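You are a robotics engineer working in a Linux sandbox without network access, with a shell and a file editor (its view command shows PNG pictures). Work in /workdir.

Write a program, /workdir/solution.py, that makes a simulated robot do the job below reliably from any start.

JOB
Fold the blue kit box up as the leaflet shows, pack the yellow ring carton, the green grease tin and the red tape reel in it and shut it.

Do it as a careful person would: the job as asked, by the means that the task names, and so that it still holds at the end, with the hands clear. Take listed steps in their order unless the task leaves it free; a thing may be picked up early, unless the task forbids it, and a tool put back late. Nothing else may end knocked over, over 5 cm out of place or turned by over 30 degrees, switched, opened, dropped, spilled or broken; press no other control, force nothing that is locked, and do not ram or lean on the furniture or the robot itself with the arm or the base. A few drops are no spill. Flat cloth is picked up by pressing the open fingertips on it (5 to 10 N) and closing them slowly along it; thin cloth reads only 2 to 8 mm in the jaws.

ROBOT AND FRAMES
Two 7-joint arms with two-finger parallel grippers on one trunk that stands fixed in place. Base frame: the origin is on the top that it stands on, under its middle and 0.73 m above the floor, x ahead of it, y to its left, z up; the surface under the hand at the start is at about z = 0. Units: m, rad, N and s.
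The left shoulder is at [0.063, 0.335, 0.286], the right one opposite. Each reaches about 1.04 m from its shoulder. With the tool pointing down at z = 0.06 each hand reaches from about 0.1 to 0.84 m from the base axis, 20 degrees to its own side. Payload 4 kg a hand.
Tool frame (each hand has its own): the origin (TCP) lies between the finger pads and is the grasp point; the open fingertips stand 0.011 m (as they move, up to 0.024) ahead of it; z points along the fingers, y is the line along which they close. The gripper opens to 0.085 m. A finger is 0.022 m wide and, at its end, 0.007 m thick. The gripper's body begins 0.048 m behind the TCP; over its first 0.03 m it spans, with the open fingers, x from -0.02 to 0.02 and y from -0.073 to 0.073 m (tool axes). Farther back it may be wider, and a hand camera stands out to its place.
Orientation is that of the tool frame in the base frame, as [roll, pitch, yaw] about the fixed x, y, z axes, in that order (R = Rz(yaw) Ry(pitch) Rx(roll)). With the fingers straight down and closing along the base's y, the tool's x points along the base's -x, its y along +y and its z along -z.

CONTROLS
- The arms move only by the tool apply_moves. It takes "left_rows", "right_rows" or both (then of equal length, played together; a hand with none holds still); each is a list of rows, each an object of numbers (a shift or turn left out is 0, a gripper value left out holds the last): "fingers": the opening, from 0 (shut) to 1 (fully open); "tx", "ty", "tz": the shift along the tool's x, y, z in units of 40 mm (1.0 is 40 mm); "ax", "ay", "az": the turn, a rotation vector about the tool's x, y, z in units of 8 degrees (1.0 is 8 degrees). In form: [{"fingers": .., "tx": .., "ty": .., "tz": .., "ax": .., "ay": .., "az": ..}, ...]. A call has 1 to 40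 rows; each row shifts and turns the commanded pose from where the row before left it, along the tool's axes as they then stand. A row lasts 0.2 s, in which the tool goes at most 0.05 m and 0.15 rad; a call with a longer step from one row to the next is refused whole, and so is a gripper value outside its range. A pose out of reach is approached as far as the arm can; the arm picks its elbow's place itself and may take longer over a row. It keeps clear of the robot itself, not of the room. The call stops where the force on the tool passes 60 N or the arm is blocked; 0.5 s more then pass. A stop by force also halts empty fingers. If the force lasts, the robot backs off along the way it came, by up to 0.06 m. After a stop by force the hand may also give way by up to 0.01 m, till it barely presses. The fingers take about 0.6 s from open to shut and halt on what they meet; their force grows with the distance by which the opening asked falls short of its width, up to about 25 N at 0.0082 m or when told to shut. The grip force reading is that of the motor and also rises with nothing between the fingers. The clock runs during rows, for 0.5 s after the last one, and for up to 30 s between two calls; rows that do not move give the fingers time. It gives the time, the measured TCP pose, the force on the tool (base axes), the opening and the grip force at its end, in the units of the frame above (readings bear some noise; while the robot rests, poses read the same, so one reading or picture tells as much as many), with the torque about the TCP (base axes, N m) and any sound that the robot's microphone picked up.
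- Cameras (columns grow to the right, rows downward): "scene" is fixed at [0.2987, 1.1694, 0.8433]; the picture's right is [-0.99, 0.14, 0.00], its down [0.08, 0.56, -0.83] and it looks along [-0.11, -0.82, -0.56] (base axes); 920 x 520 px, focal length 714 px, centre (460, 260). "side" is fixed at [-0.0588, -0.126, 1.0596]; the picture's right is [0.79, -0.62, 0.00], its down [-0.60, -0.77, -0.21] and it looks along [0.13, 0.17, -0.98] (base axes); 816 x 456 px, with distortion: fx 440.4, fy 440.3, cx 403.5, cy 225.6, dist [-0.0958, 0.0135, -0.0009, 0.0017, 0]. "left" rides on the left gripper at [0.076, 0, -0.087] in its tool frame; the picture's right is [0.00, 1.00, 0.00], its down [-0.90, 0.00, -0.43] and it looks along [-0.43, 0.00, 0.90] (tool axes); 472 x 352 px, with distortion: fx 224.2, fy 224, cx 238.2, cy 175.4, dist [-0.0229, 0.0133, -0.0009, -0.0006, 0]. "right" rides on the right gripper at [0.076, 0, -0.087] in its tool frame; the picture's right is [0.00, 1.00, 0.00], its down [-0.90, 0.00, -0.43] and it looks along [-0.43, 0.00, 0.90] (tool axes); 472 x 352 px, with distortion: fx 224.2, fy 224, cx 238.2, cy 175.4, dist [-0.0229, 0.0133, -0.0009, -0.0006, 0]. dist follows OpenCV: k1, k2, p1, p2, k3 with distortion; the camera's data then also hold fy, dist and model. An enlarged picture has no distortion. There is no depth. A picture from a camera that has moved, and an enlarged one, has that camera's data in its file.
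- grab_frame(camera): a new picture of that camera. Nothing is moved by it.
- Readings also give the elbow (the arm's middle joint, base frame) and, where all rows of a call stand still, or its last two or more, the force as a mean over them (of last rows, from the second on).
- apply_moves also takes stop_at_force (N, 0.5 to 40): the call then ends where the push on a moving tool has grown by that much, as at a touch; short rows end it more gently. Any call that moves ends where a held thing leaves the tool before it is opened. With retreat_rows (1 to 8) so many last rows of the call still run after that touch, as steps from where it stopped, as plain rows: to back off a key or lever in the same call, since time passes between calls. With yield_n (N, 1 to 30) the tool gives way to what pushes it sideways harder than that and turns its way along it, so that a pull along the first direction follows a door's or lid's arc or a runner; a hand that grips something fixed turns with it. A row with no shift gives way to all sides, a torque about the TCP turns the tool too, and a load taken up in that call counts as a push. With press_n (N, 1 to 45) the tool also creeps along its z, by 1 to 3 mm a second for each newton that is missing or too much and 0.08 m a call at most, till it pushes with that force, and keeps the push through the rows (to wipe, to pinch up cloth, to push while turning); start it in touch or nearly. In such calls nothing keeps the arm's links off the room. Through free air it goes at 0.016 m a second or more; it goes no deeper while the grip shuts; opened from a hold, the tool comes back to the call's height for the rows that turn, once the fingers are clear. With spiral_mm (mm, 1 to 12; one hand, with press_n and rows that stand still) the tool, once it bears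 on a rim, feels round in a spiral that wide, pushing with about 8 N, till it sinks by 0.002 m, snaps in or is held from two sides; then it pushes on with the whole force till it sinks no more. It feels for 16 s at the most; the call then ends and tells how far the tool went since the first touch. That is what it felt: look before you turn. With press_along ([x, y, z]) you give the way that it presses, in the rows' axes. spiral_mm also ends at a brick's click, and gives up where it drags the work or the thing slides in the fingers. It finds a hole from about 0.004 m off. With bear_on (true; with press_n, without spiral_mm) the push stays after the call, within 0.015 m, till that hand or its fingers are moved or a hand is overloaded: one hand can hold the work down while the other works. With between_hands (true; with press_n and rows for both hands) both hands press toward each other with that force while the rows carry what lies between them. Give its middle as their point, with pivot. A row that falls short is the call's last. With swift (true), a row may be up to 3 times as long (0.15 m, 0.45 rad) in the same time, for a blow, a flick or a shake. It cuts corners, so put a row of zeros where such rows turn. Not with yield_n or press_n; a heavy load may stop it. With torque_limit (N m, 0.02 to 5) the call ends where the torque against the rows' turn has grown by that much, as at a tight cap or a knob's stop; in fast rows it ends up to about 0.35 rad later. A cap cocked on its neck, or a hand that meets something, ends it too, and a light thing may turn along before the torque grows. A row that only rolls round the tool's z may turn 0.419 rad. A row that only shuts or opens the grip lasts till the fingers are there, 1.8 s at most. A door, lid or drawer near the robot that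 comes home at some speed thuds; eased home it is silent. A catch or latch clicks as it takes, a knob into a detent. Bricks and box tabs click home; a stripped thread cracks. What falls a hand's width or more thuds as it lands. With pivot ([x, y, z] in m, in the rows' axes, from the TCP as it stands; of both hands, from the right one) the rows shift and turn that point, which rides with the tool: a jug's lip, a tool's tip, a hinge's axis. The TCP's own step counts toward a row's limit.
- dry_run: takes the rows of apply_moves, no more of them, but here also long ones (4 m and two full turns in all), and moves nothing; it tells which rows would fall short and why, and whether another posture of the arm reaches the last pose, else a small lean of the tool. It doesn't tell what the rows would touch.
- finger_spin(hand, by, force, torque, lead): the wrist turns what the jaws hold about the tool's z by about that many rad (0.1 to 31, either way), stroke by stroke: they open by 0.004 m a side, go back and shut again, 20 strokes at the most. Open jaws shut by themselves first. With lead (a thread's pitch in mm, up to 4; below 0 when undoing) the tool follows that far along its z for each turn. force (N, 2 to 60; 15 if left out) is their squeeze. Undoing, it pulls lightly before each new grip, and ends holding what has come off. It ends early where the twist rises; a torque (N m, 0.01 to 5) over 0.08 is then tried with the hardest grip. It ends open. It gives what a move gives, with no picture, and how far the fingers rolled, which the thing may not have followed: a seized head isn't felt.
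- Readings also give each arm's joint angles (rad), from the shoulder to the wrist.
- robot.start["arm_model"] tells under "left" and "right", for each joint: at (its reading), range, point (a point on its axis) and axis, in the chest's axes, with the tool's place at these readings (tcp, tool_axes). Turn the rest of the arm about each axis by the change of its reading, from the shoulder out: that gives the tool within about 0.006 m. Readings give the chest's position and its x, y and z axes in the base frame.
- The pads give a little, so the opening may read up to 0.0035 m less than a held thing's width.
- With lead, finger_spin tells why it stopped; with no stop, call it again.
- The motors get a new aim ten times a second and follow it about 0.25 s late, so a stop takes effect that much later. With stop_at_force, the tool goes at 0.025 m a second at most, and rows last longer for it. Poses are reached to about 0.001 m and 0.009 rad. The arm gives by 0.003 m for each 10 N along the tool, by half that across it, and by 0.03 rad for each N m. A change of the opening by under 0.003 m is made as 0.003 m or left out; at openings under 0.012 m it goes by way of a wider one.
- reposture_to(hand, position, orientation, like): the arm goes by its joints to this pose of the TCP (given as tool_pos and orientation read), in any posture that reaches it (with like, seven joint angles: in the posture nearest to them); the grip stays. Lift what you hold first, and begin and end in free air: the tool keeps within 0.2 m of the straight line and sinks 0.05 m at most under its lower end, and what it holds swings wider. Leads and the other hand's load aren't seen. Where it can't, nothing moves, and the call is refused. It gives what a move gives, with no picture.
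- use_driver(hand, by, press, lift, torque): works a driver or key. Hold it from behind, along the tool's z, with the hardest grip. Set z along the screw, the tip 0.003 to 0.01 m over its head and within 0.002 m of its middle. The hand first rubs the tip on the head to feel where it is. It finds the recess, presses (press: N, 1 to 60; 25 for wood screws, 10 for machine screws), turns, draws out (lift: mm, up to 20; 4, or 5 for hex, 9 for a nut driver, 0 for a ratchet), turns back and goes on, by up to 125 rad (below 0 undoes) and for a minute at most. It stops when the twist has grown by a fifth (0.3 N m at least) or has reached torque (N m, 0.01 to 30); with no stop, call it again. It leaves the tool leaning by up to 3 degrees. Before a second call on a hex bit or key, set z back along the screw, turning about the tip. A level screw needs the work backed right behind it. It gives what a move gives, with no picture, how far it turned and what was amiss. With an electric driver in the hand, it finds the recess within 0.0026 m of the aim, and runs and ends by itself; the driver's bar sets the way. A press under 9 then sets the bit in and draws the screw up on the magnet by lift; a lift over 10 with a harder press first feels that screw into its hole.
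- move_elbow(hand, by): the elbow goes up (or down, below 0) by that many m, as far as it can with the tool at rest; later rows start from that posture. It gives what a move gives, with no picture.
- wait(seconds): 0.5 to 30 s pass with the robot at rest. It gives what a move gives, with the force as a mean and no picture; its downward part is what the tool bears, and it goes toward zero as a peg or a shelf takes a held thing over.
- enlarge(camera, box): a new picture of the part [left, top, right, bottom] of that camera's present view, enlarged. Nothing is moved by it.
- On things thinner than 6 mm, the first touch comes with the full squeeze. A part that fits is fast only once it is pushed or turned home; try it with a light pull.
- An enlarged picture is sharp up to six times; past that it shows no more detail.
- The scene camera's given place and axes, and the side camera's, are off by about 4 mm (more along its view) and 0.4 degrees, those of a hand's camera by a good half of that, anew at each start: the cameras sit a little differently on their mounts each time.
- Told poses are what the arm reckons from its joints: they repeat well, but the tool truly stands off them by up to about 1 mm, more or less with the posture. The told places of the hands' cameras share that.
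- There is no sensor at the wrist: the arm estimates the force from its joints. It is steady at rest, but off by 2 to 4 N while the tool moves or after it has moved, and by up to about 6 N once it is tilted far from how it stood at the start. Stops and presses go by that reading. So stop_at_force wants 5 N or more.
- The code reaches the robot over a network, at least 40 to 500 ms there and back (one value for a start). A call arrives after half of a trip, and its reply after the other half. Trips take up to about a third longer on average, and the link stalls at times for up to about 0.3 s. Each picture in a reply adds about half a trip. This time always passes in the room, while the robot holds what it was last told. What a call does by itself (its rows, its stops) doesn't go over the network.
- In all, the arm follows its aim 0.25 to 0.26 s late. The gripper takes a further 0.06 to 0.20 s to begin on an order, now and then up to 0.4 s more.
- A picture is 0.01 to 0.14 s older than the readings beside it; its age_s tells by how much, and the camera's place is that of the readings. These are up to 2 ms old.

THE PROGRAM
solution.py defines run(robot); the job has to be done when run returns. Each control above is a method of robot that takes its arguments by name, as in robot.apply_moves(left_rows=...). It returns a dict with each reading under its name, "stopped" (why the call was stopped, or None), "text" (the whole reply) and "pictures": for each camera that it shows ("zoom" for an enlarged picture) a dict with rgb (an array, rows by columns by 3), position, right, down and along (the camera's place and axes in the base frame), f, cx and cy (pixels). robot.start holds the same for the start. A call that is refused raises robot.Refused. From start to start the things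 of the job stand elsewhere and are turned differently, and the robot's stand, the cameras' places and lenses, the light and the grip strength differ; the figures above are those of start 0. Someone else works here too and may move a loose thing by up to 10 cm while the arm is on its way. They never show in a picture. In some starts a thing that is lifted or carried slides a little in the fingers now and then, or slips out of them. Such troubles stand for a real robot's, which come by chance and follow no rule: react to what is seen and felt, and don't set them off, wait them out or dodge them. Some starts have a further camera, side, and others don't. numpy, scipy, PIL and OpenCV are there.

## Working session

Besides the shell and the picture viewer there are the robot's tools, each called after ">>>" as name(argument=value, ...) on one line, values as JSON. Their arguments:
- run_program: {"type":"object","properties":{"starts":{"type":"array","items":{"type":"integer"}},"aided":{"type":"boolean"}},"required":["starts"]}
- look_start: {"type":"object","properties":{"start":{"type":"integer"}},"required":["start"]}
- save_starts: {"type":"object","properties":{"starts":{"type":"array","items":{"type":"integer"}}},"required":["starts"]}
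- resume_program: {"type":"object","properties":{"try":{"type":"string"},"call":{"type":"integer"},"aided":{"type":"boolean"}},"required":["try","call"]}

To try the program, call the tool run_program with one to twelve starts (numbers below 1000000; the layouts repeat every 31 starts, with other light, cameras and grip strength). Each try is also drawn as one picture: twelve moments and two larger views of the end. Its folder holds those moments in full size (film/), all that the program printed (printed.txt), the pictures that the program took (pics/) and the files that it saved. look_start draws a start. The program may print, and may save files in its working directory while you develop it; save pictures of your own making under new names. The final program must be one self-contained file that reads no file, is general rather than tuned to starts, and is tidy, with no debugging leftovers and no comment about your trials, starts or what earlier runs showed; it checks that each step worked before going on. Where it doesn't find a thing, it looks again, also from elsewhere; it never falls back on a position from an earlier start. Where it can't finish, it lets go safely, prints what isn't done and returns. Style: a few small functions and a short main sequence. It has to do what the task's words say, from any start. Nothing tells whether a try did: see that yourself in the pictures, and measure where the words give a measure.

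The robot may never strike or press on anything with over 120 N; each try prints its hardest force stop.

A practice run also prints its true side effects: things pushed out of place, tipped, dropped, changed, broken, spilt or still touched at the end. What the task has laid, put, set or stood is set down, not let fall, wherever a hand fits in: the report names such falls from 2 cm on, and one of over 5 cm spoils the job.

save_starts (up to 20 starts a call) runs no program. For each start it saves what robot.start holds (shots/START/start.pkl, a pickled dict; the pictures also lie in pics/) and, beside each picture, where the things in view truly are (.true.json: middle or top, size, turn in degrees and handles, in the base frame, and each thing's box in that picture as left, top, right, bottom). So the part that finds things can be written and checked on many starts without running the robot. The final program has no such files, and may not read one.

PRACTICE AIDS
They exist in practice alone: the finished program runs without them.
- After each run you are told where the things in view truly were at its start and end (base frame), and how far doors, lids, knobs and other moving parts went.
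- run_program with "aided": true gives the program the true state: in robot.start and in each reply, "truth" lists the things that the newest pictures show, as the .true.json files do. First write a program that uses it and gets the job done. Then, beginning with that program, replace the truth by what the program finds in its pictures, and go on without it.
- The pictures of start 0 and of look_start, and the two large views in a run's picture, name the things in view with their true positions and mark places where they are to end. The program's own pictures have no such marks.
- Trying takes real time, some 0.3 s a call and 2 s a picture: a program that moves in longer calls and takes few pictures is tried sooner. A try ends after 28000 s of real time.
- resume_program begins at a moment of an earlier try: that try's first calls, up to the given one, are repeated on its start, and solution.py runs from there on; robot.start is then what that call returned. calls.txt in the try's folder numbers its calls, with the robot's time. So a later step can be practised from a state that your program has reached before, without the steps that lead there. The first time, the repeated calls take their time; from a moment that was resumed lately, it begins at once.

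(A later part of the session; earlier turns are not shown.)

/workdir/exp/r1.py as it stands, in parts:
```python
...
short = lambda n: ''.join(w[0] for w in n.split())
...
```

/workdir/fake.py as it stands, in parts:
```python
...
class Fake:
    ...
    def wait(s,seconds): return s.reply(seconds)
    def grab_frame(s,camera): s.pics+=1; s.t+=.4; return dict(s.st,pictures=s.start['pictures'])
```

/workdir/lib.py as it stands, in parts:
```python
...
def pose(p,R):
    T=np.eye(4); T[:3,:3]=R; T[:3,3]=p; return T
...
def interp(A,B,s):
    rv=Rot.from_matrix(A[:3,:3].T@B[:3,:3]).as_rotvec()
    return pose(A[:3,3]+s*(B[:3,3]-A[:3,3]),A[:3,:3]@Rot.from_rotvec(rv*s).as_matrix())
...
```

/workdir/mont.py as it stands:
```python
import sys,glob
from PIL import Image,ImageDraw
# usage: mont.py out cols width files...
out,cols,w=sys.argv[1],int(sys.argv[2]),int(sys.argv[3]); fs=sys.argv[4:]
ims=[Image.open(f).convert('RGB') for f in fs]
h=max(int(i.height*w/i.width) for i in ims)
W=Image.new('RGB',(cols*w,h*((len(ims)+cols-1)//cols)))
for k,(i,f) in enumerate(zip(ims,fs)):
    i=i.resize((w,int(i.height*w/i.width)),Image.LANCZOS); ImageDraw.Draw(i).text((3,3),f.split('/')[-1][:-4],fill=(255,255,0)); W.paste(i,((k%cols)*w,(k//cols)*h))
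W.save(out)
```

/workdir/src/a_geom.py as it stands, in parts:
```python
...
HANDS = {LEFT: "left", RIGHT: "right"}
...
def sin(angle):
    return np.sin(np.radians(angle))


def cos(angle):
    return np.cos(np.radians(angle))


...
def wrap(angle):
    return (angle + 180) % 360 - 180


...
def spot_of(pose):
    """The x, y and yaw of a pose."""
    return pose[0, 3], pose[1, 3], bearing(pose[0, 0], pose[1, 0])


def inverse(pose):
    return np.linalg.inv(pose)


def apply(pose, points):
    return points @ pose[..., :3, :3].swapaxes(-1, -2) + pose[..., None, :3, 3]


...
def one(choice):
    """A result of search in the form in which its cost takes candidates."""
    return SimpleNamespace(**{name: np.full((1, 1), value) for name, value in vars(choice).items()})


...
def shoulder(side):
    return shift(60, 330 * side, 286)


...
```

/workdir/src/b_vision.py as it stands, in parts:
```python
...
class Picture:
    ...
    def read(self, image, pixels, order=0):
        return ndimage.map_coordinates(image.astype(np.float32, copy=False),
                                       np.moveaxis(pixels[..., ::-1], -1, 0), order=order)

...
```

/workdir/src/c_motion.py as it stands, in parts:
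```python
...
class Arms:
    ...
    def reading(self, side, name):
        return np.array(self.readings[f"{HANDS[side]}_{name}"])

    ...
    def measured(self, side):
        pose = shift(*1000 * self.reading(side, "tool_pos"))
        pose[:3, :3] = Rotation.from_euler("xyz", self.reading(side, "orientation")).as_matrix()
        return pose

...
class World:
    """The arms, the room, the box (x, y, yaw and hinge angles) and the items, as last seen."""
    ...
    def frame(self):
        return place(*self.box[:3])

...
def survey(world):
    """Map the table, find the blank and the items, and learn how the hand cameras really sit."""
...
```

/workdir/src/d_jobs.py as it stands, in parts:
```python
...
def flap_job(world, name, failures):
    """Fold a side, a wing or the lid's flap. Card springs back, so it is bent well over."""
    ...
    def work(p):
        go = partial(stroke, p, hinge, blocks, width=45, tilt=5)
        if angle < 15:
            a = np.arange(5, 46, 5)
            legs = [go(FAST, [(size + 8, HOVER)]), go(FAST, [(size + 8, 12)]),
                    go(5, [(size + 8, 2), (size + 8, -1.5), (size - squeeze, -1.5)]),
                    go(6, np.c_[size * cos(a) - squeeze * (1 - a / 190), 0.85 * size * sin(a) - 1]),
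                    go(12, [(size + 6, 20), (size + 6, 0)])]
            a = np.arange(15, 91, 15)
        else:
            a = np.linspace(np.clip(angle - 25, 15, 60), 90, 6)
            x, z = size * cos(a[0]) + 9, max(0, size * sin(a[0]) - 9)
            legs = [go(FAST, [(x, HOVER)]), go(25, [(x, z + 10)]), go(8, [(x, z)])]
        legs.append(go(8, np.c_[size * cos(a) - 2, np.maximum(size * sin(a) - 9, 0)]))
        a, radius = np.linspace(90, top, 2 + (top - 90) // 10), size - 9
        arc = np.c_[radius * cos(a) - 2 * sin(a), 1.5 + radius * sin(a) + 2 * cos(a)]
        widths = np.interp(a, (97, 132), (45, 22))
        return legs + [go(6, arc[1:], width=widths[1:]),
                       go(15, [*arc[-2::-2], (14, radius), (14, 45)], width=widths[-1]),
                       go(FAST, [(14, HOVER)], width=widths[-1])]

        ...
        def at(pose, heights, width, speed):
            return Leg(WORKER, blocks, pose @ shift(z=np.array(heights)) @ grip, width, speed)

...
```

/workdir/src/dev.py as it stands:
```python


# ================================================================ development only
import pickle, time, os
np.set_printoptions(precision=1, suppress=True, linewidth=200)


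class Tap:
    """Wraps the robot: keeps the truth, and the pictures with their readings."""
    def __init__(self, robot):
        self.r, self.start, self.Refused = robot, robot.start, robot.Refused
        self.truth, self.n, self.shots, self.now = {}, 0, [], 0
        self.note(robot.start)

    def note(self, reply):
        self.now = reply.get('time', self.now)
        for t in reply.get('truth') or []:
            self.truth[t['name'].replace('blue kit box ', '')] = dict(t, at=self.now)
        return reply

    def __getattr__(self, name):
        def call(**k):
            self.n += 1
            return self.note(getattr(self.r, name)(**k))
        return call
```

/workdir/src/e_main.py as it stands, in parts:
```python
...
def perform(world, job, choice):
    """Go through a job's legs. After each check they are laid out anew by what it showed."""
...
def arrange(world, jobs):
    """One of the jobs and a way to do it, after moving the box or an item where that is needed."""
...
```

```bash
cd /workdir; sed 's/    ! grease tin unseen off 12; //' runs/055_start12/printed.txt | grep -v '^$' | head -24 | cut -c1-200; echo; grep -v '^$' runs/055_start15/printed.txt | head -20 | cut -c1-200; python3 - <<'E'
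import pickle,numpy as np
for n in (12,15):
    L=pickle.load(open(f'/workdir/runs/055_start{n}/log.pkl','rb'))
    for c in L['choices'][:12]:
        if 'fold' in c[2]: print(c[0],c[2][9:],{k:round(v) for k,v in c[3].items()})
E
```

```text
[19 35s] fold the left side L6/14    ls=71 moved 0mm -0deg ; 
[27 64s] fold the left side L3/14    !  lfe -0/-8, lbe -0/-8
    ls=76 moved 0mm -0deg 
[36 87s] fold the left side L1/14    ls=79 moved 0mm 0deg ; 
[44 105s] fold the right side R6/14    rs=14 moved 6mm -0deg ; 
[53 134s] fold the right side R5/15    rs=21 moved 7mm -1deg ; 
[61 158s] fold the right side R5/15    !  rfe -0/-32, rbe -0/-10
    rs=82 moved 4mm 3deg 
[69 178s] fold the left front ear L1/15    lfe=81 ls=79 moved 0mm -0deg ; 
[77 200s] fold the right back ear R2/12    ! LOST 
    rbe=82 rs=82 moved 1mm 1deg ; 
[85 222s] fold the left back ear R2/15    !  rs 87/79
    lbe=80 ls=81 moved 1mm -1deg ; 
[93 245s] move the box R1/11    !  rs 86/79
    ! ring carton seen off 13; 
[100 266s] fold the right front ear L3/12    rfe=82 rs=78 moved 1mm -0deg ; 
[108 285s] fold the front wall L1/12    !  fw 87/51, wt 63/36, iw 102/68
    fw=87 wt=63 iw=102 moved 1mm 0deg 
[118 327s] fold the front wall L1/12    !  fw 100/15, wt 105/36, iw 90/70
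    fw=100 wt=105 iw=90 moved 1mm -0deg 
[128 370s] fold the left side L4/12    ls=78 moved 0mm 0deg ; 
[135 394s] fold the left side L2/15    ! LOST 
    ls=77 moved 0mm -0deg ;     ! ring carton seen off 15; 
[142 411s] fold the left side L2/15    ! LOST 

[16 33s] fold the left side L15/3    !  ls -0/14
    ls=-0 moved 2mm 1deg 
[26 69s] fold the left side L11/7    ls=71 moved 1mm 0deg ; 
[34 95s] fold the left side L15/6    !  lfe -0/-13, lbe -0/-13
    ls=77 moved 0mm 0deg 
[42 115s] fold the left side R18/4    ls=81 moved 0mm -0deg ; 
[50 139s] set the tape reel aside R5/15
[63 170s] move the box L8/2
[70 189s] fold the right side R4/15    rs=11 moved 5mm 2deg ; 
[79 217s] fold the right side R7/6    rs=24 moved 4mm 1deg ; 
[87 242s] fold the right side R2/14    !  rfe 0/-15, rbe 1/-15
    rs=81 moved 0mm 0deg 
[95 265s] fold the right back ear R1/11    rbe=79 rs=80 moved 0mm 0deg ; 
[103 290s] fold the right front ear L5/11    ! LOST 
    ! LOST rs 88/77
    rfe=86 rs=88 moved 0mm 0deg 
[111 319s] fold the right side L4/15    rs=79 moved 2mm -0deg ; 
[120 346s] move the box L2/14
[127 366s] fold the left back ear R2/11    lbe=86 ls=79 moved 0mm 0deg ; 
[135 390s] fold the left front ear L5/9    ! LOST 
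19 left side {'side': 1, 'hold_x': 45, 'hold_y': 48, 'hold_yaw': 170, 'hold_lean': -17, 'hold_sway': -15, 'camera': -1, 'along': -40, 'roll': 5}
27 left side {'side': 1, 'hold_x': 45, 'hold_y': 12, 'hold_yaw': 56, 'hold_lean': 25, 'hold_sway': -4, 'camera': -1, 'along': -13, 'roll': 1}
36 left side {'side': 1, 'hold_x': 45, 'hold_y': 8, 'hold_yaw': 56, 'hold_lean': 26, 'hold_sway': -3, 'camera': -1, 'along': -7, 'roll': 0}
44 right side {'side': -1, 'hold_x': -40, 'hold_y': 21, 'hold_yaw': -184, 'hold_lean': 20, 'hold_sway': 5, 'camera': 1, 'along': 29, 'roll': 16}
53 right side {'side': -1, 'hold_x': -38, 'hold_y': 28, 'hold_yaw': 177, 'hold_lean': 21, 'hold_sway': 7, 'camera': 1, 'along': 36, 'roll': 15}
61 right side {'side': -1, 'hold_x': -39, 'hold_y': 33, 'hold_yaw': 181, 'hold_lean': 24, 'hold_sway': 5, 'camera': 1, 'along': 34, 'roll': 15}
69 left front ear {'side': 1, 'hold_x': 13, 'hold_y': 32, 'hold_yaw': 83, 'hold_lean': 14, 'hold_sway': -2, 'push_yaw': -188, 'push_lean': 3, 'push_sway': 0}
77 right back ear {'side': -1, 'hold_x': -7, 'hold_y': -35, 'hold_yaw': -183, 'hold_lean': 6, 'hold_sway': 2, 'push_yaw': 86, 'push_lean': 10, 'push_sway': 2}
85 left back ear {'side': -1, 'hold_x': 7, 'hold_y': -52, 'hold_yaw': 200, 'hold_lean': 19, 'hold_sway': 2, 'push_yaw': 109, 'push_lean': 5, 'push_sway': -2}
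100 right front ear {'side': 1, 'hold_x': 4, 'hold_y': 41, 'hold_yaw': 66, 'hold_lean': 16, 'hold_sway': 3, 'push_yaw': -181, 'push_lean': 7, 'push_sway': 6}
108 front wall {'side': 1, 'hold_x': -1, 'hold_y': 70, 'hold_yaw': 50, 'hold_lean': 17, 'hold_sway': 2, 'camera': -1, 'along': 1, 'roll': 0}
16 left side {'side': 1, 'hold_x': 45, 'hold_y': 64, 'hold_yaw': 138, 'hold_lean': 30, 'hold_sway': -4, 'camera': 1, 'along': -13, 'roll': 0}
26 left side {'side': 1, 'hold_x': 45, 'hold_y': 61, 'hold_yaw': 139, 'hold_lean': 30, 'hold_sway': -4, 'camera': 1, 'along': -2, 'roll': -1}
34 left side {'side': 1, 'hold_x': 45, 'hold_y': 65, 'hold_yaw': -200, 'hold_lean': 25, 'hold_sway': -15, 'camera': 1, 'along': 0, 'roll': -1}
42 left side {'side': -1, 'hold_x': 0, 'hold_y': -29, 'hold_yaw': -149, 'hold_lean': 29, 'hold_sway': -4, 'camera': -1, 'along': -31, 'roll': -15}
70 right side {'side': -1, 'hold_x': -42, 'hold_y': -36, 'hold_yaw': -86, 'hold_lean': 16, 'hold_sway': -5, 'camera': -1, 'along': -6, 'roll': 6}
79 right side {'side': -1, 'hold_x': -39, 'hold_y': -30, 'hold_yaw': -173, 'hold_lean': 6, 'hold_sway': 10, 'camera': -1, 'along': 0, 'roll': 6}
87 right side {'side': -1, 'hold_x': -38, 'hold_y': -25, 'hold_yaw': -110, 'hold_lean': 29, 'hold_sway': -1, 'camera': -1, 'along': -13, 'roll': 4}
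95 right back ear {'side': -1, 'hold_x': -19, 'hold_y': -26, 'hold_yaw': 200, 'hold_lean': 11, 'hold_sway': 3, 'push_yaw': -76, 'push_lean': 0, 'push_sway': 2}
103 right front ear {'side': 1, 'hold_x': -21, 'hold_y': 41, 'hold_yaw': 127, 'hold_lean': 22, 'hold_sway': -3, 'push_yaw': -188, 'push_lean': 15, 'push_sway': -3}
111 right side {'side': 1, 'hold_x': -37, 'hold_y': -2, 'hold_yaw': -42, 'hold_lean': -14, 'hold_sway': -8, 'camera': 1, 'along': 3, 'roll': 4}
```

View /workdir/runs/055_start3/film.png

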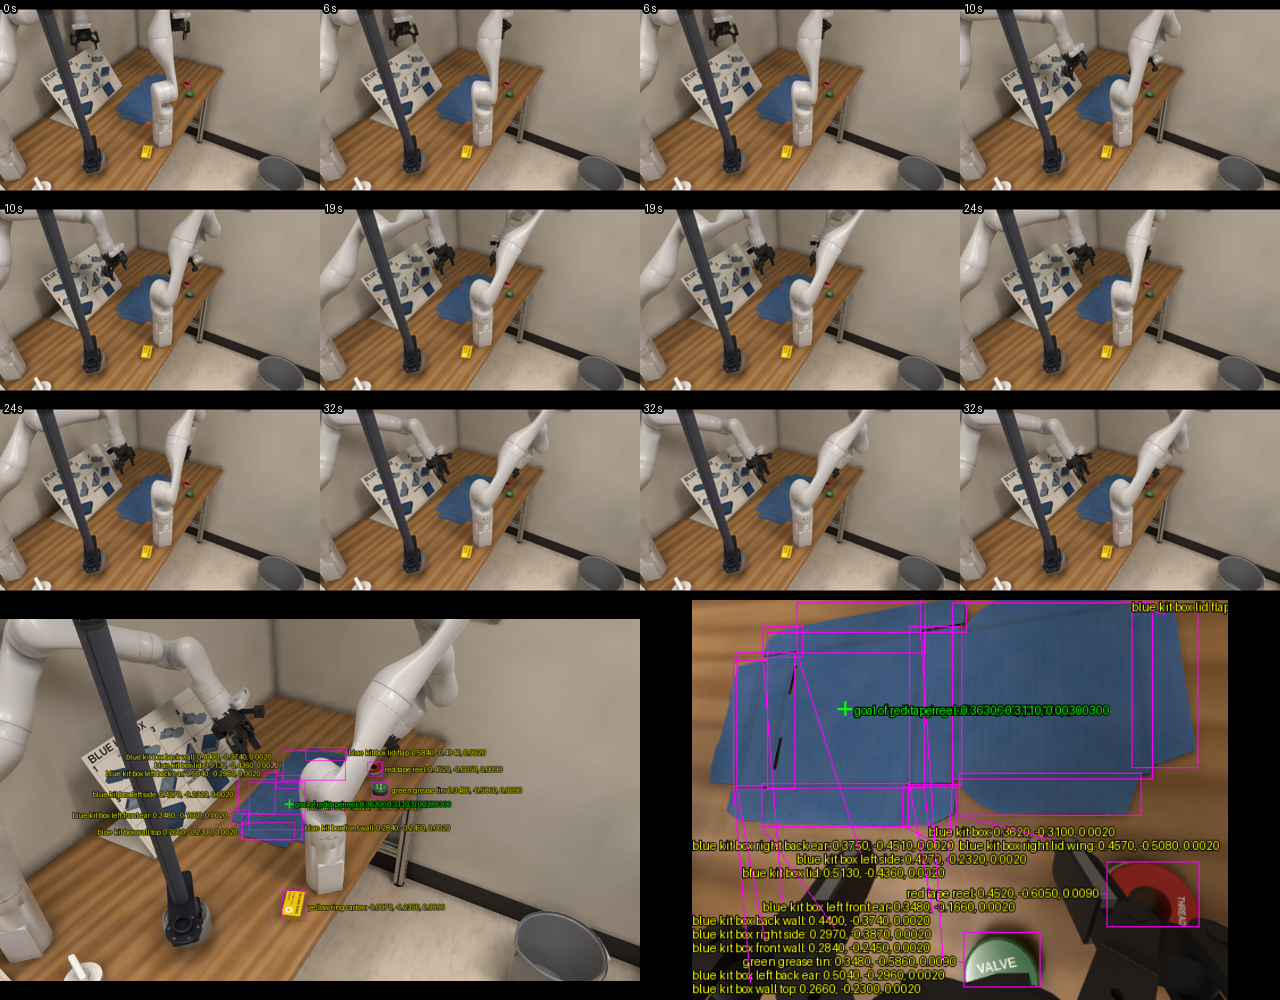

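```bash
cd /workdir; cat > exp/x1.py <<'E'
def peek(world, names, waits=(0,)):
    tap = world.robot; s = ''
    for t in waits:
        if t: tap.wait(seconds=t)
        tap.grab_frame(camera=HANDS[world.worker]); tap.grab_frame(camera=HANDS[-world.worker])
        s += ' '.join(f"{short(n)}={tap.truth[n]['now']:.0f}" for n in names) + ' | '
    print('\n   peek', s, world.arms.reading(world.worker, 'ft_force'), end='')

def with_peeks(job, at):
    def legs(p):
        out = list(job.legs(p))
        for i, f in sorted(at.items(), reverse=True): out.insert(i % len(out), f)
        return out
    return job._replace(legs=legs)

def run0(robot):
    world = World(robot)
    for name, waits in (('left side', (0,)), ('left side', (0, 3, 10)), ('right side', (0, 3, 10))):
        job, c = arrange(world, [flap_job(world, name, 0)])
        perform(world, with_peeks(job, {-5: partial(peek, names=[name], waits=waits), -3: partial(peek, names=[name], waits=(0, 3))}), c)
E
python3 - <<'E'
s=open('/workdir/src/d_jobs.py').read()
s=s.replace("legs.append(go(8, np.c_[size * cos(a) - 2, np.maximum(size * sin(a) - 9, 0)]))","legs.append(go(8, np.c_[size * cos(a) - np.interp(a, (45, 90), (8, 2)), np.maximum(size * sin(a) - 10, 0)]))")
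open('/workdir/src/d_jobs.py','w').write(s)
E
./mk2 exp/r1.py exp/x1.py; sed -n 17,21p runs/055_start12/calls.txt
```

```text
17 35.0 s grab_frame
18 35.2 s grab_frame
19 35.4 s grab_frame
20 44.6 s apply_moves
21 46.0 s apply_moves
```

>>> resume_program(try="055_start12", call=19, aided=true)

```text
start 12: the program ran to its end; ended at 157 s after 65 calls; force stops 0; side effects: none; picture: runs/056_start12/film.png
truly, at the start (base frame, m): blue kit box middle [0.229, -0.37, 0.002], turned -131.0 degrees; yellow ring carton middle [0.053, -0.154, 0.009], turned 156.0 degrees; blue kit box inside top [0.23, -0.371, 0.003], turned -131.0 degrees; green grease tin middle [0.611, -0.403, 0.009], turned -173.0 degrees; red tape reel middle [0.452, -0.687, 0.009], turned -151.0 degrees; leaflet middle [0.446, -0.026, 0.133], turned -49.0 degrees; blue kit box lid flap middle [0.446, -0.561, 0.002], turned to 0.0 degrees (shut 90.0, open 0.0); blue kit box lid middle [0.377, -0.501, 0.002], turned to 0.0 degrees (shut 90.0, open 0.0); blue kit box right lid wing middle [0.318, -0.571, 0.002], turned to 0.0 degrees (shut 90.0, open 0.0); blue kit box left lid wing middle [0.44, -0.433, 0.002], turned to 0.0 degrees (shut 90.0, open 0.0); blue kit box back wall middle [0.305, -0.437, 0.002], turned to -0.0 degrees (shut 90.0, open 0.0); blue kit box right back ear middle [0.238, -0.512, 0.002], turned to 0.0 degrees (shut 90.0, open 0.0); blue kit box left back ear middle [0.371, -0.361, 0.002], turned to 0.0 degrees (shut 90.0, open 0.0); blue kit box left side middle [0.296, -0.294, 0.002], turned to 0.0 degrees (shut 90.0, open 0.0); blue kit box left front ear middle [0.219, -0.227, 0.002], turned to 0.0 degrees (shut 90.0, open 0.0); blue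 kit box right side middle [0.162, -0.446, 0.002], turned to 0.0 degrees (shut 90.0, open 0.0)
truly, at the end (base frame, m): blue kit box middle [0.235, -0.36, 0.002], turned -128.0 degrees; yellow ring carton middle [0.053, -0.154, 0.009], turned 156.0 degrees; blue kit box inside top [0.236, -0.361, 0.003], turned -128.0 degrees; green grease tin middle [0.611, -0.403, 0.009], turned -173.0 degrees; red tape reel middle [0.452, -0.687, 0.009], turned -151.0 degrees; blue kit box right side middle [0.176, -0.435, 0.016], turned to 46.0 degrees (shut 90.0, open 0.0); blue kit box left side middle [0.288, -0.292, 0.021], turned to 76.6 degrees (shut 90.0, open 0.0); blue kit box right back ear middle [0.256, -0.496, 0.016], turned to 0.3 degrees (shut 90.0, open 0.0); blue kit box left back ear middle [0.369, -0.351, 0.02], turned to -8.1 degrees (shut 90.0, open 0.0); blue kit box back wall middle [0.315, -0.422, 0.002], turned to 0.0 degrees (shut 90.0, open 0.0); blue kit box right front ear middle [0.095, -0.373, 0.014], turned to -5.0 degrees (shut 90.0, open 0.0); blue kit box left front ear middle [0.209, -0.227, 0.02], turned to -8.1 degrees (shut 90.0, open 0.0); blue kit box front wall middle [0.155, -0.298, 0.002], turned to 0.7 degrees (shut 90.0, open 0.0); blue kit box right lid wing middle [0.336, -0.555, 0.002], turned to 0.0 degrees (shut 90.0, open 0.0); blue kit box lid middle [0.39, -0.481, 0.002], turned to -0.0 degrees (shut 90.0, open 0.0); blue kit box wall top middle [0.137, -0.284, 0.002], turned to -0.0 degrees (shut 90.0, open 0.0)
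truly, parts that move: blue kit box lid flap turns from 90 (shut) to 0 (open) degrees: 0 at the start, 0 to 0 on the way, 0 at the end; blue kit box lid turns from 90 (shut) to 0 (open) degrees: 0 at the start, -0.2 to 0 on the way, -0 at the end; blue kit box right lid wing turns from 90 (shut) to 0 (open) degrees: 0 at the start, 0 to 0 on the way, 0 at the end; blue kit box left lid wing turns from 90 (shut) to 0 (open) degrees: 0 at the start, 0 to 0 on the way, 0 at the end; blue kit box back wall turns from 90 (shut) to 0 (open) degrees: -0 at the start, -0 to 0.3 on the way, 0 at the end; blue kit box right back ear turns from 90 (shut) to 0 (open) degrees: 0 at the start, 0 to 0.4 on the way, 0.3 at the end; blue kit box left back ear turns from 90 (shut) to 0 (open) degrees: 0 at the start, -8.1 to 0.1 on the way, -8.1 at the end; blue kit box left side turns from 90 (shut) to 0 (open) degrees: 0 at the start, 0 to 82.9 on the way, 76.6 at the end
[19 35s] fold the left side L6/15
   peek ls=72 |  [ 2.  -0.4  0.8]
   peek ls=72 | ls=72 |  [-1.2  0.   0.1]    ls=71 moved 0mm 0deg ;     ! grease tin unseen off 12; 
[38 71s] fold the left side L1/15
   peek ls=77 | ls=77 | ls=77 |  [ 0.7 -0.8  0. ]
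   peek ls=77 | ls=77 |  [ 2.3 -1.8 -0.4]    !  lfe 0/-8, lbe -0/-8
    ls=76 moved 0mm 0deg 
    ! grease tin unseen off 12; 
[61 110s] fold the right side R6/14
   peek rs=46 | rs=46 | rs=46 |  [0.7 0.5 0.7]
   peek rs=46 | rs=46 |  [ 0.5 -0.1  0.2]    ! LOST x 230/235, y -371/-360, yaw -132/-128, rs 88/46
    rs=88 moved 0mm 0deg 
    ! grease tin unseen off 12; 
end 156s cpu 13
```

```bash
cd /workdir; cat > exp/x0.py <<'E'
def peek(world, names, waits=(0,), tag='', zoom=False):
    tap = world.robot; s = ''; a = world.arms
    for t in waits:
        if t: tap.wait(seconds=t)
        tap.grab_frame(camera=HANDS[world.worker])
        if any(tap.truth[n]['at'] < tap.now for n in names): tap.grab_frame(camera=HANDS[-world.worker])
        s += ' '.join(f"{short(n)}={tap.truth[n]['now']:.0f}" for n in names) + ' | '
    B = inverse(world.frame); b = tap.truth['blue kit box']
    d = apply(B, np.array([b['centre']]) * 1000)[0, :2]
    s += f'box {d.round()} {wrap(b["yaw"] - world.box[2]):.0f}'
    for side in (world.worker, -world.worker):
        s += f' F{(B[:3, :3] @ a.reading(side, "ft_force")).round().astype(int)}e{(B[:3, :3] @ (a.measured(side) - a.pose[side])[:3, 3]).round().astype(int)}'
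    print(f'\n  {tag}', s, end='')

def with_peeks(job, at):
    def legs(p):
        out = []
        for i, leg in enumerate(job.legs(p)): out += [leg] + ([partial(at[i], tag=i)] if i in at else [])
        return out
    return job._replace(legs=legs)

def chosen(**k):
    c = one(SimpleNamespace(**k)); c.cost = c.slack = 0; return c
E
cat > exp/x1.py <<'E'
def run0(robot):
    world = World(robot)
    for name, k in (('left side', dict(side=1,hold_x=45,hold_y=12,hold_yaw=56,hold_lean=25,hold_sway=-4,camera=-1,along=-13,roll=1)),
                    ('right side', dict(side=-1,hold_x=-40,hold_y=21,hold_yaw=-184,hold_lean=20,hold_sway=5,camera=1,along=29,roll=16))):
        job = flap_job(world, name, 0); c = chosen(**k); c.frame = world.frame[None, None]
        f = partial(peek, names=[name])
        perform(world, with_peeks(job, {4: f, 6: f, 7: f, 8: f, 9: f, 10: partial(f, waits=(0, 3, 10)), 12: f}), c)
E
./mk2 exp/r1.py exp/x0.py exp/x1.py
```

```text
(no output)
```

>>> resume_program(try="055_start12", call=19, aided=true)

```text
start 12: the program ran to its end; ended at 130 s after 51 calls; force stops 0; side effects: none; picture: runs/057_start12/film.png
truly, at the start (base frame, m): blue kit box middle [0.229, -0.37, 0.002], turned -131.0 degrees; yellow ring carton middle [0.053, -0.154, 0.009], turned 156.0 degrees; blue kit box inside top [0.23, -0.371, 0.003], turned -131.0 degrees; green grease tin middle [0.611, -0.403, 0.009], turned -173.0 degrees; red tape reel middle [0.452, -0.687, 0.009], turned -151.0 degrees; leaflet middle [0.446, -0.026, 0.133], turned -49.0 degrees; blue kit box lid flap middle [0.446, -0.561, 0.002], turned to 0.0 degrees (shut 90.0, open 0.0); blue kit box lid middle [0.377, -0.501, 0.002], turned to 0.0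 degrees (shut 90.0, open 0.0); blue kit box right lid wing middle [0.318, -0.571, 0.002], turned to 0.0 degrees (shut 90.0, open 0.0); blue kit box left lid wing middle [0.44, -0.433, 0.002], turned to 0.0 degrees (shut 90.0, open 0.0); blue kit box back wall middle [0.305, -0.437, 0.002], turned to -0.0 degrees (shut 90.0, open 0.0); blue kit box right back ear middle [0.238, -0.512, 0.002], turned to 0.0 degrees (shut 90.0, open 0.0); blue kit box left back ear middle [0.371, -0.361, 0.002], turned to 0.0 degrees (shut 90.0, open 0.0); blue kit box left side middle [0.296, -0.294, 0.002], turned to 0.0 degrees (shut 90.0, open 0.0); blue kit box left front ear middle [0.219, -0.227, 0.002], turned to 0.0 degrees (shut 90.0, open 0.0); blue kit box right side middle [0.162, -0.446, 0.002], turned to 0.0 degrees (shut 90.0, open 0.0)
truly, at the end (base frame, m): blue kit box middle [0.237, -0.359, 0.002], turned -127.0 degrees; yellow ring carton middle [0.053, -0.154, 0.009], turned 156.0 degrees; blue kit box inside top [0.238, -0.36, 0.003], turned -127.0 degrees; green grease tin middle [0.611, -0.403, 0.009], turned -173.0 degrees; red tape reel middle [0.452, -0.687, 0.009], turned -151.0 degrees; blue kit box right side middle [0.18, -0.434, 0.017], turned to 50.2 degrees (shut 90.0, open 0.0); blue kit box left side middle [0.285, -0.294, 0.021], turned to 94.2 degrees (shut 90.0, open 0.0); blue kit box right back ear middle [0.261, -0.494, 0.016], turned to 0.4 degrees (shut 90.0, open 0.0); blue kit box left back ear middle [0.37, -0.34, 0.022], turned to -39.9 degrees (shut 90.0, open 0.0); blue kit box back wall middle [0.318, -0.419, 0.002], turned to 0.0 degrees (shut 90.0, open 0.0); blue kit box right front ear middle [0.097, -0.374, 0.015], turned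 to -6.0 degrees (shut 90.0, open 0.0); blue kit box left front ear middle [0.216, -0.224, 0.022], turned to -39.9 degrees (shut 90.0, open 0.0); blue kit box front wall middle [0.156, -0.298, 0.002], turned to 0.6 degrees (shut 90.0, open 0.0); blue kit box wall top middle [0.137, -0.284, 0.002], turned to -0.0 degrees (shut 90.0, open 0.0); blue kit box right lid wing middle [0.342, -0.552, 0.002], turned to -0.0 degrees (shut 90.0, open 0.0); blue kit box inner wall middle [0.119, -0.271, 0.002], turned to -0.0 degrees (shut 90.0, open 0.0)
truly, parts that move: blue kit box lid flap turns from 90 (shut) to 0 (open) degrees: 0 at the start, 0 to 0 on the way, 0 at the end; blue kit box lid turns from 90 (shut) to 0 (open) degrees: 0 at the start, -0.2 to 0 on the way, -0.2 at the end; blue kit box right lid wing turns from 90 (shut) to 0 (open) degrees: 0 at the start, 0 to 0 on the way, -0 at the end; blue kit box left lid wing turns from 90 (shut) to 0 (open) degrees: 0 at the start, 0 to 0 on the way, 0 at the end; blue kit box back wall turns from 90 (shut) to 0 (open) degrees: -0 at the start, -0 to 0.3 on the way, 0 at the end; blue kit box right back ear turns from 90 (shut) to 0 (open) degrees: 0 at the start, 0 to 0.4 on the way, 0.4 at the end; blue kit box left back ear turns from 90 (shut) to 0 (open) degrees: 0 at the start, -70.8 to 0.2 on the way, -39.9 at the end; blue kit box left side turns from 90 (shut) to 0 (open) degrees: 0 at the start, -0.1 to 158 on the way, 94.2 at the end
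[19 35s] fold the left side L0/0
  4 ls=0 | box [-0. -1.] 0 F[-1  1  2]e[0 0 0] F[ 3  1 42]e[ 0  0 13]
  6 ls=-0 | box [-0. -1.] 0 F[-14  -4   7]e[-13   1   1] F[ 3  1 42]e[ 1  0 13]
  7 ls=36 | box [-0. -1.] 0 F[-15  -2   3]e[-13   1  -1] F[ 4  1 42]e[ 1  0 13]
  8 ls=14 | box [ 1. -1.] 0 F[-1  2  1]e[0 0 0] F[ 4  1 42]e[ 1  0 13]
  9 ls=86 | box [ 1. -1.] 0 F[-7 -2  3]e[-4  0  2] F[ 4  1 42]e[ 1  0 13]
  10 ls=146 | ls=158 | ls=158 | box [ 1. -1.] -1 F[-9 -8 18]e[-3  1 14] F[ 4  1 41]e[ 1  0 13]
  12 ls=94 | box [ 1. -1.] -1 F[-1  0  0]e[0 0 1] F[ 4  1 42]e[ 1  0 13]    !  lfe -0/-40, lbe -0/-40
    ls=94 moved 1mm -0deg 
    ! grease tin unseen off 12; 
[44 81s] fold the right side R0/0
  4 rs=0 | box [0. 1.] -0 F[1 0 0]e[-1  0  0] F[-4 -5 20]e[ 1  2 14]
  6 rs=0 | box [-8.  4.] -0 F[16  1  5]e[6 3 1] F[-9 -3 19]e[-4  6 14]
  7 rs=38 | box [-9.  4.] -0 F[13  1  2]e[4 3 1] F[-10  -2  19]e[-5  6 14]
  8 rs=15 | box [-9.  5.] -0 F[ 0 -1  1]e[-1  0  1] F[-9 -1 18]e[-4  6 14]
  9 rs=76 | box [-8.  4.] -0 F[8 0 3]e[3 1 1] F[-8 -1 18]e[-4  6 14]
  10 rs=89 | rs=88 | rs=85 | box [-17.  -1.] 4 F[39  0 27]e[13  2  9] F[-10  -6  20]e[-4  3 14]
  12 rs=51 | box [-16.  -0.] 5 F[0 0 0]e[0 0 0] F[-9 -2 19]e[-3  5 14]    rs=55 moved 12mm 5deg ;     ! grease tin unseen off 12; 
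end 129s cpu 8
```

```bash
cd /workdir; ls runs/057_start12/pics/*.png | tail -22 | tr '\n' ' '; python3 mont.py v/m.png 4 470 $(ls runs/057_start12/pics/*.png | tail -13 | head -12)
```

```text
runs/057_start12/pics/037_left.png runs/057_start12/pics/039_left.png runs/057_start12/pics/042_left.png runs/057_start12/pics/044_left.png runs/057_start12/pics/047_left.png runs/057_start12/pics/050_left.png runs/057_start12/pics/052_left.png runs/057_start12/pics/055_left.png runs/057_start12/pics/056_right.png runs/057_start12/pics/061_left.png runs/057_start12/pics/062_right.png runs/057_start12/pics/065_right.png runs/057_start12/pics/067_right.png runs/057_start12/pics/070_right.png runs/057_start12/pics/072_right.png runs/057_start12/pics/075_right.png runs/057_start12/pics/077_right.png runs/057_start12/pics/080_right.png runs/057_start12/pics/083_right.png runs/057_start12/pics/085_right.png runs/057_start12/pics/087_left.png runs/057_start12/pics/088_right.png 
```

View /workdir/v/m.png

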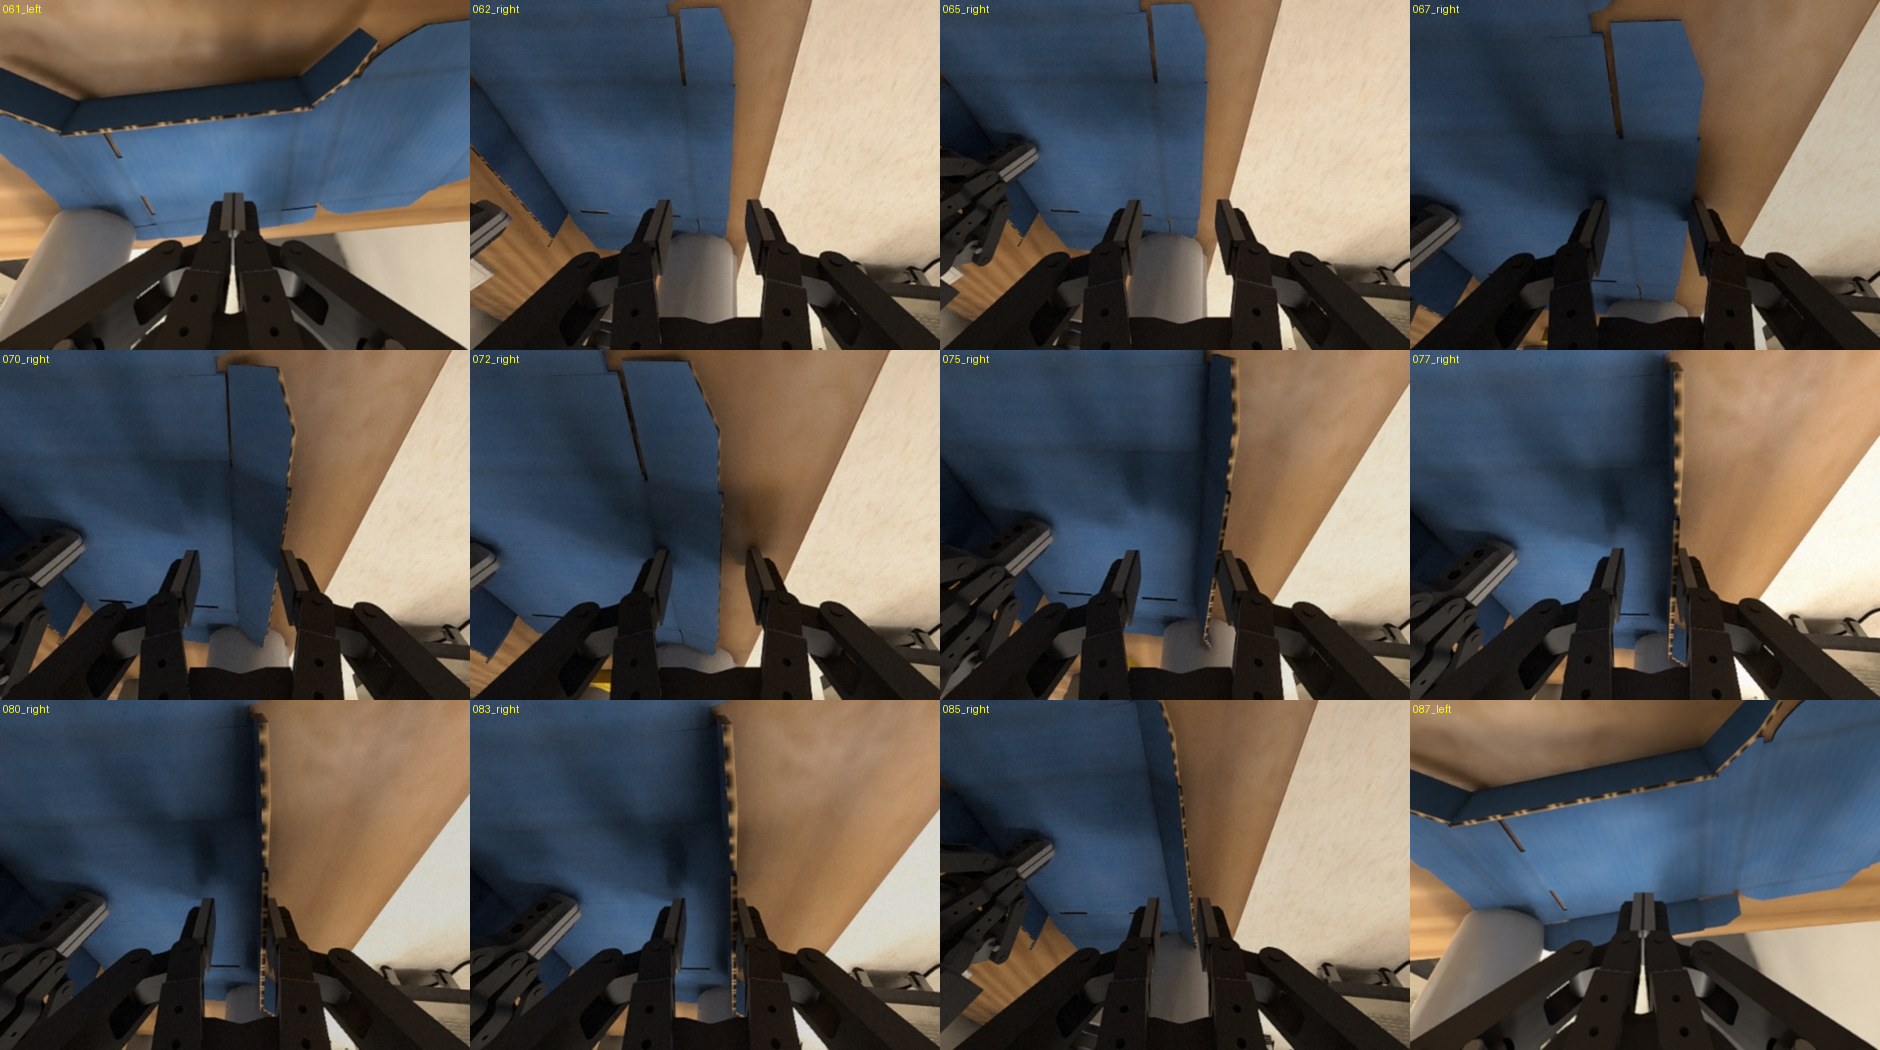

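```bash
cd /workdir; cat > t5.py <<'E'
import sys,glob
exec(''.join(open(f).read() for f in sorted(glob.glob('src/[a-e]_*.py'))+['src/dev.py']))
r=pickle.load(open('runs/055_start12/room.pkl','rb'))
print(spot_of(r['frame']), r['extent'], [apply(inverse(r['frame']),shoulder(s)[None,:3,3]) for s in HANDS])
for n in (0,5,19,26):
    log=pickle.load(open(f'runs/054_start{n}/survey.pkl','rb'))
    for cam,d,R in log:
        if cam=='left': print(n,[np.degrees(R[h+'_joint angles']).round() for h in('left','right')])
E
python3 t5.py; cat runs/055_start3/calls.txt | tail -8
```

```text
(np.float64(0.0), np.float64(0.0), np.float64(45.0)) [[ -273.7 -1044.4]
 [  457.5   345.9]] [array([[275.8, 190.9, 286. ]]), array([[-190.9, -275.8,  286. ]])]
0 [array([  29.,   23.,   67.,   85.,  -21.,   86., -142.]), array([ 44.,  18.,  -1.,  79.,   0.,  83., 136.])]
0 [array([ 45., -26.,  -1., 133.,  10.,  67., -37.]), array([ 61.,  -5., -14., 115.,  14.,  62., 117.])]
0 [array([   1.,   19.,   29.,  139.,  -33.,   50., -120.]), array([ 49.,   6.,  -5., 130., -28.,  28., -19.])]
0 [array([-16.,  22.,  -9., 135., -23.,  46.,   7.]), array([ 39.,  22.,  -3., 107., -15.,  63., 130.])]
5 [array([ 50.,  26.,   1.,  79.,  -0.,  75., 131.]), array([  -7.,   16.,   34.,   92.,   -9.,   75., -138.])]
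5 [array([ 44.,  33.,   2.,  93., -52.,  57.,  73.]), array([ -42.,   18.,    4.,  104.,  -19.,   77., -129.])]
5 [array([  57.,   38.,    1.,   98.,  -42.,   24., -115.]), array([-17.,  26.,   1.,  93.,  16.,  74., -15.])]
5 [array([ 45.,  45., -15.,  84., -17.,  37., -59.]), array([-55.,  27., -21., 100.,  -1.,  57.,  76.])]
19 [array([ 54.,  24.,   8.,  71.,  -3.,  85., 133.]), array([ -18.,   30.,   28.,   77.,  -14.,   76., -134.])]
19 [array([ 69.,  22.,  -7.,  95., -13.,  53.,  96.]), array([-113.,   17.,   30.,  125.,  -13.,   77.,  -40.])]
19 [array([ 94.,  14.,  27., 121., -33.,  41., -60.]), array([-38.,   6., -33., 134.,   4.,  60., -20.])]
19 [array([ 80.,  25.,   1., 102.,  -6.,  50., -69.]), array([ -43.,    7.,  -16.,  136.,    2.,   47., -107.])]
26 [array([ 41.,  49.,   4.,  30.,  -3., 101., 141.]), array([  -1.,   33.,   39.,   82.,  -21.,   73., -138.])]
26 [array([ 30.,  29., -15., 111., -28.,  65., 133.]), array([ -7.,  -6., -31., 126.,  -0.,  82.,  -4.])]
26 [array([ 74.,  29.,  19., 102., -37.,  68., -36.]), array([-75.,  16.,  26., 138., -13.,  52., -41.])]
26 [array([ 65.,  29., -14.,  94.,  -9.,  62., 105.]), array([ -88.,   16.,    6.,  132.,   -3.,   67., -137.])]
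7 10.3 s grab_frame
8 10.6 s grab_frame
9 18.7 s apply_moves
10 21.2 s reposture_to
11 23.8 s reposture_to
12 23.9 s grab_frame
13 24.1 s grab_frame
14 32.2 s apply_moves
```

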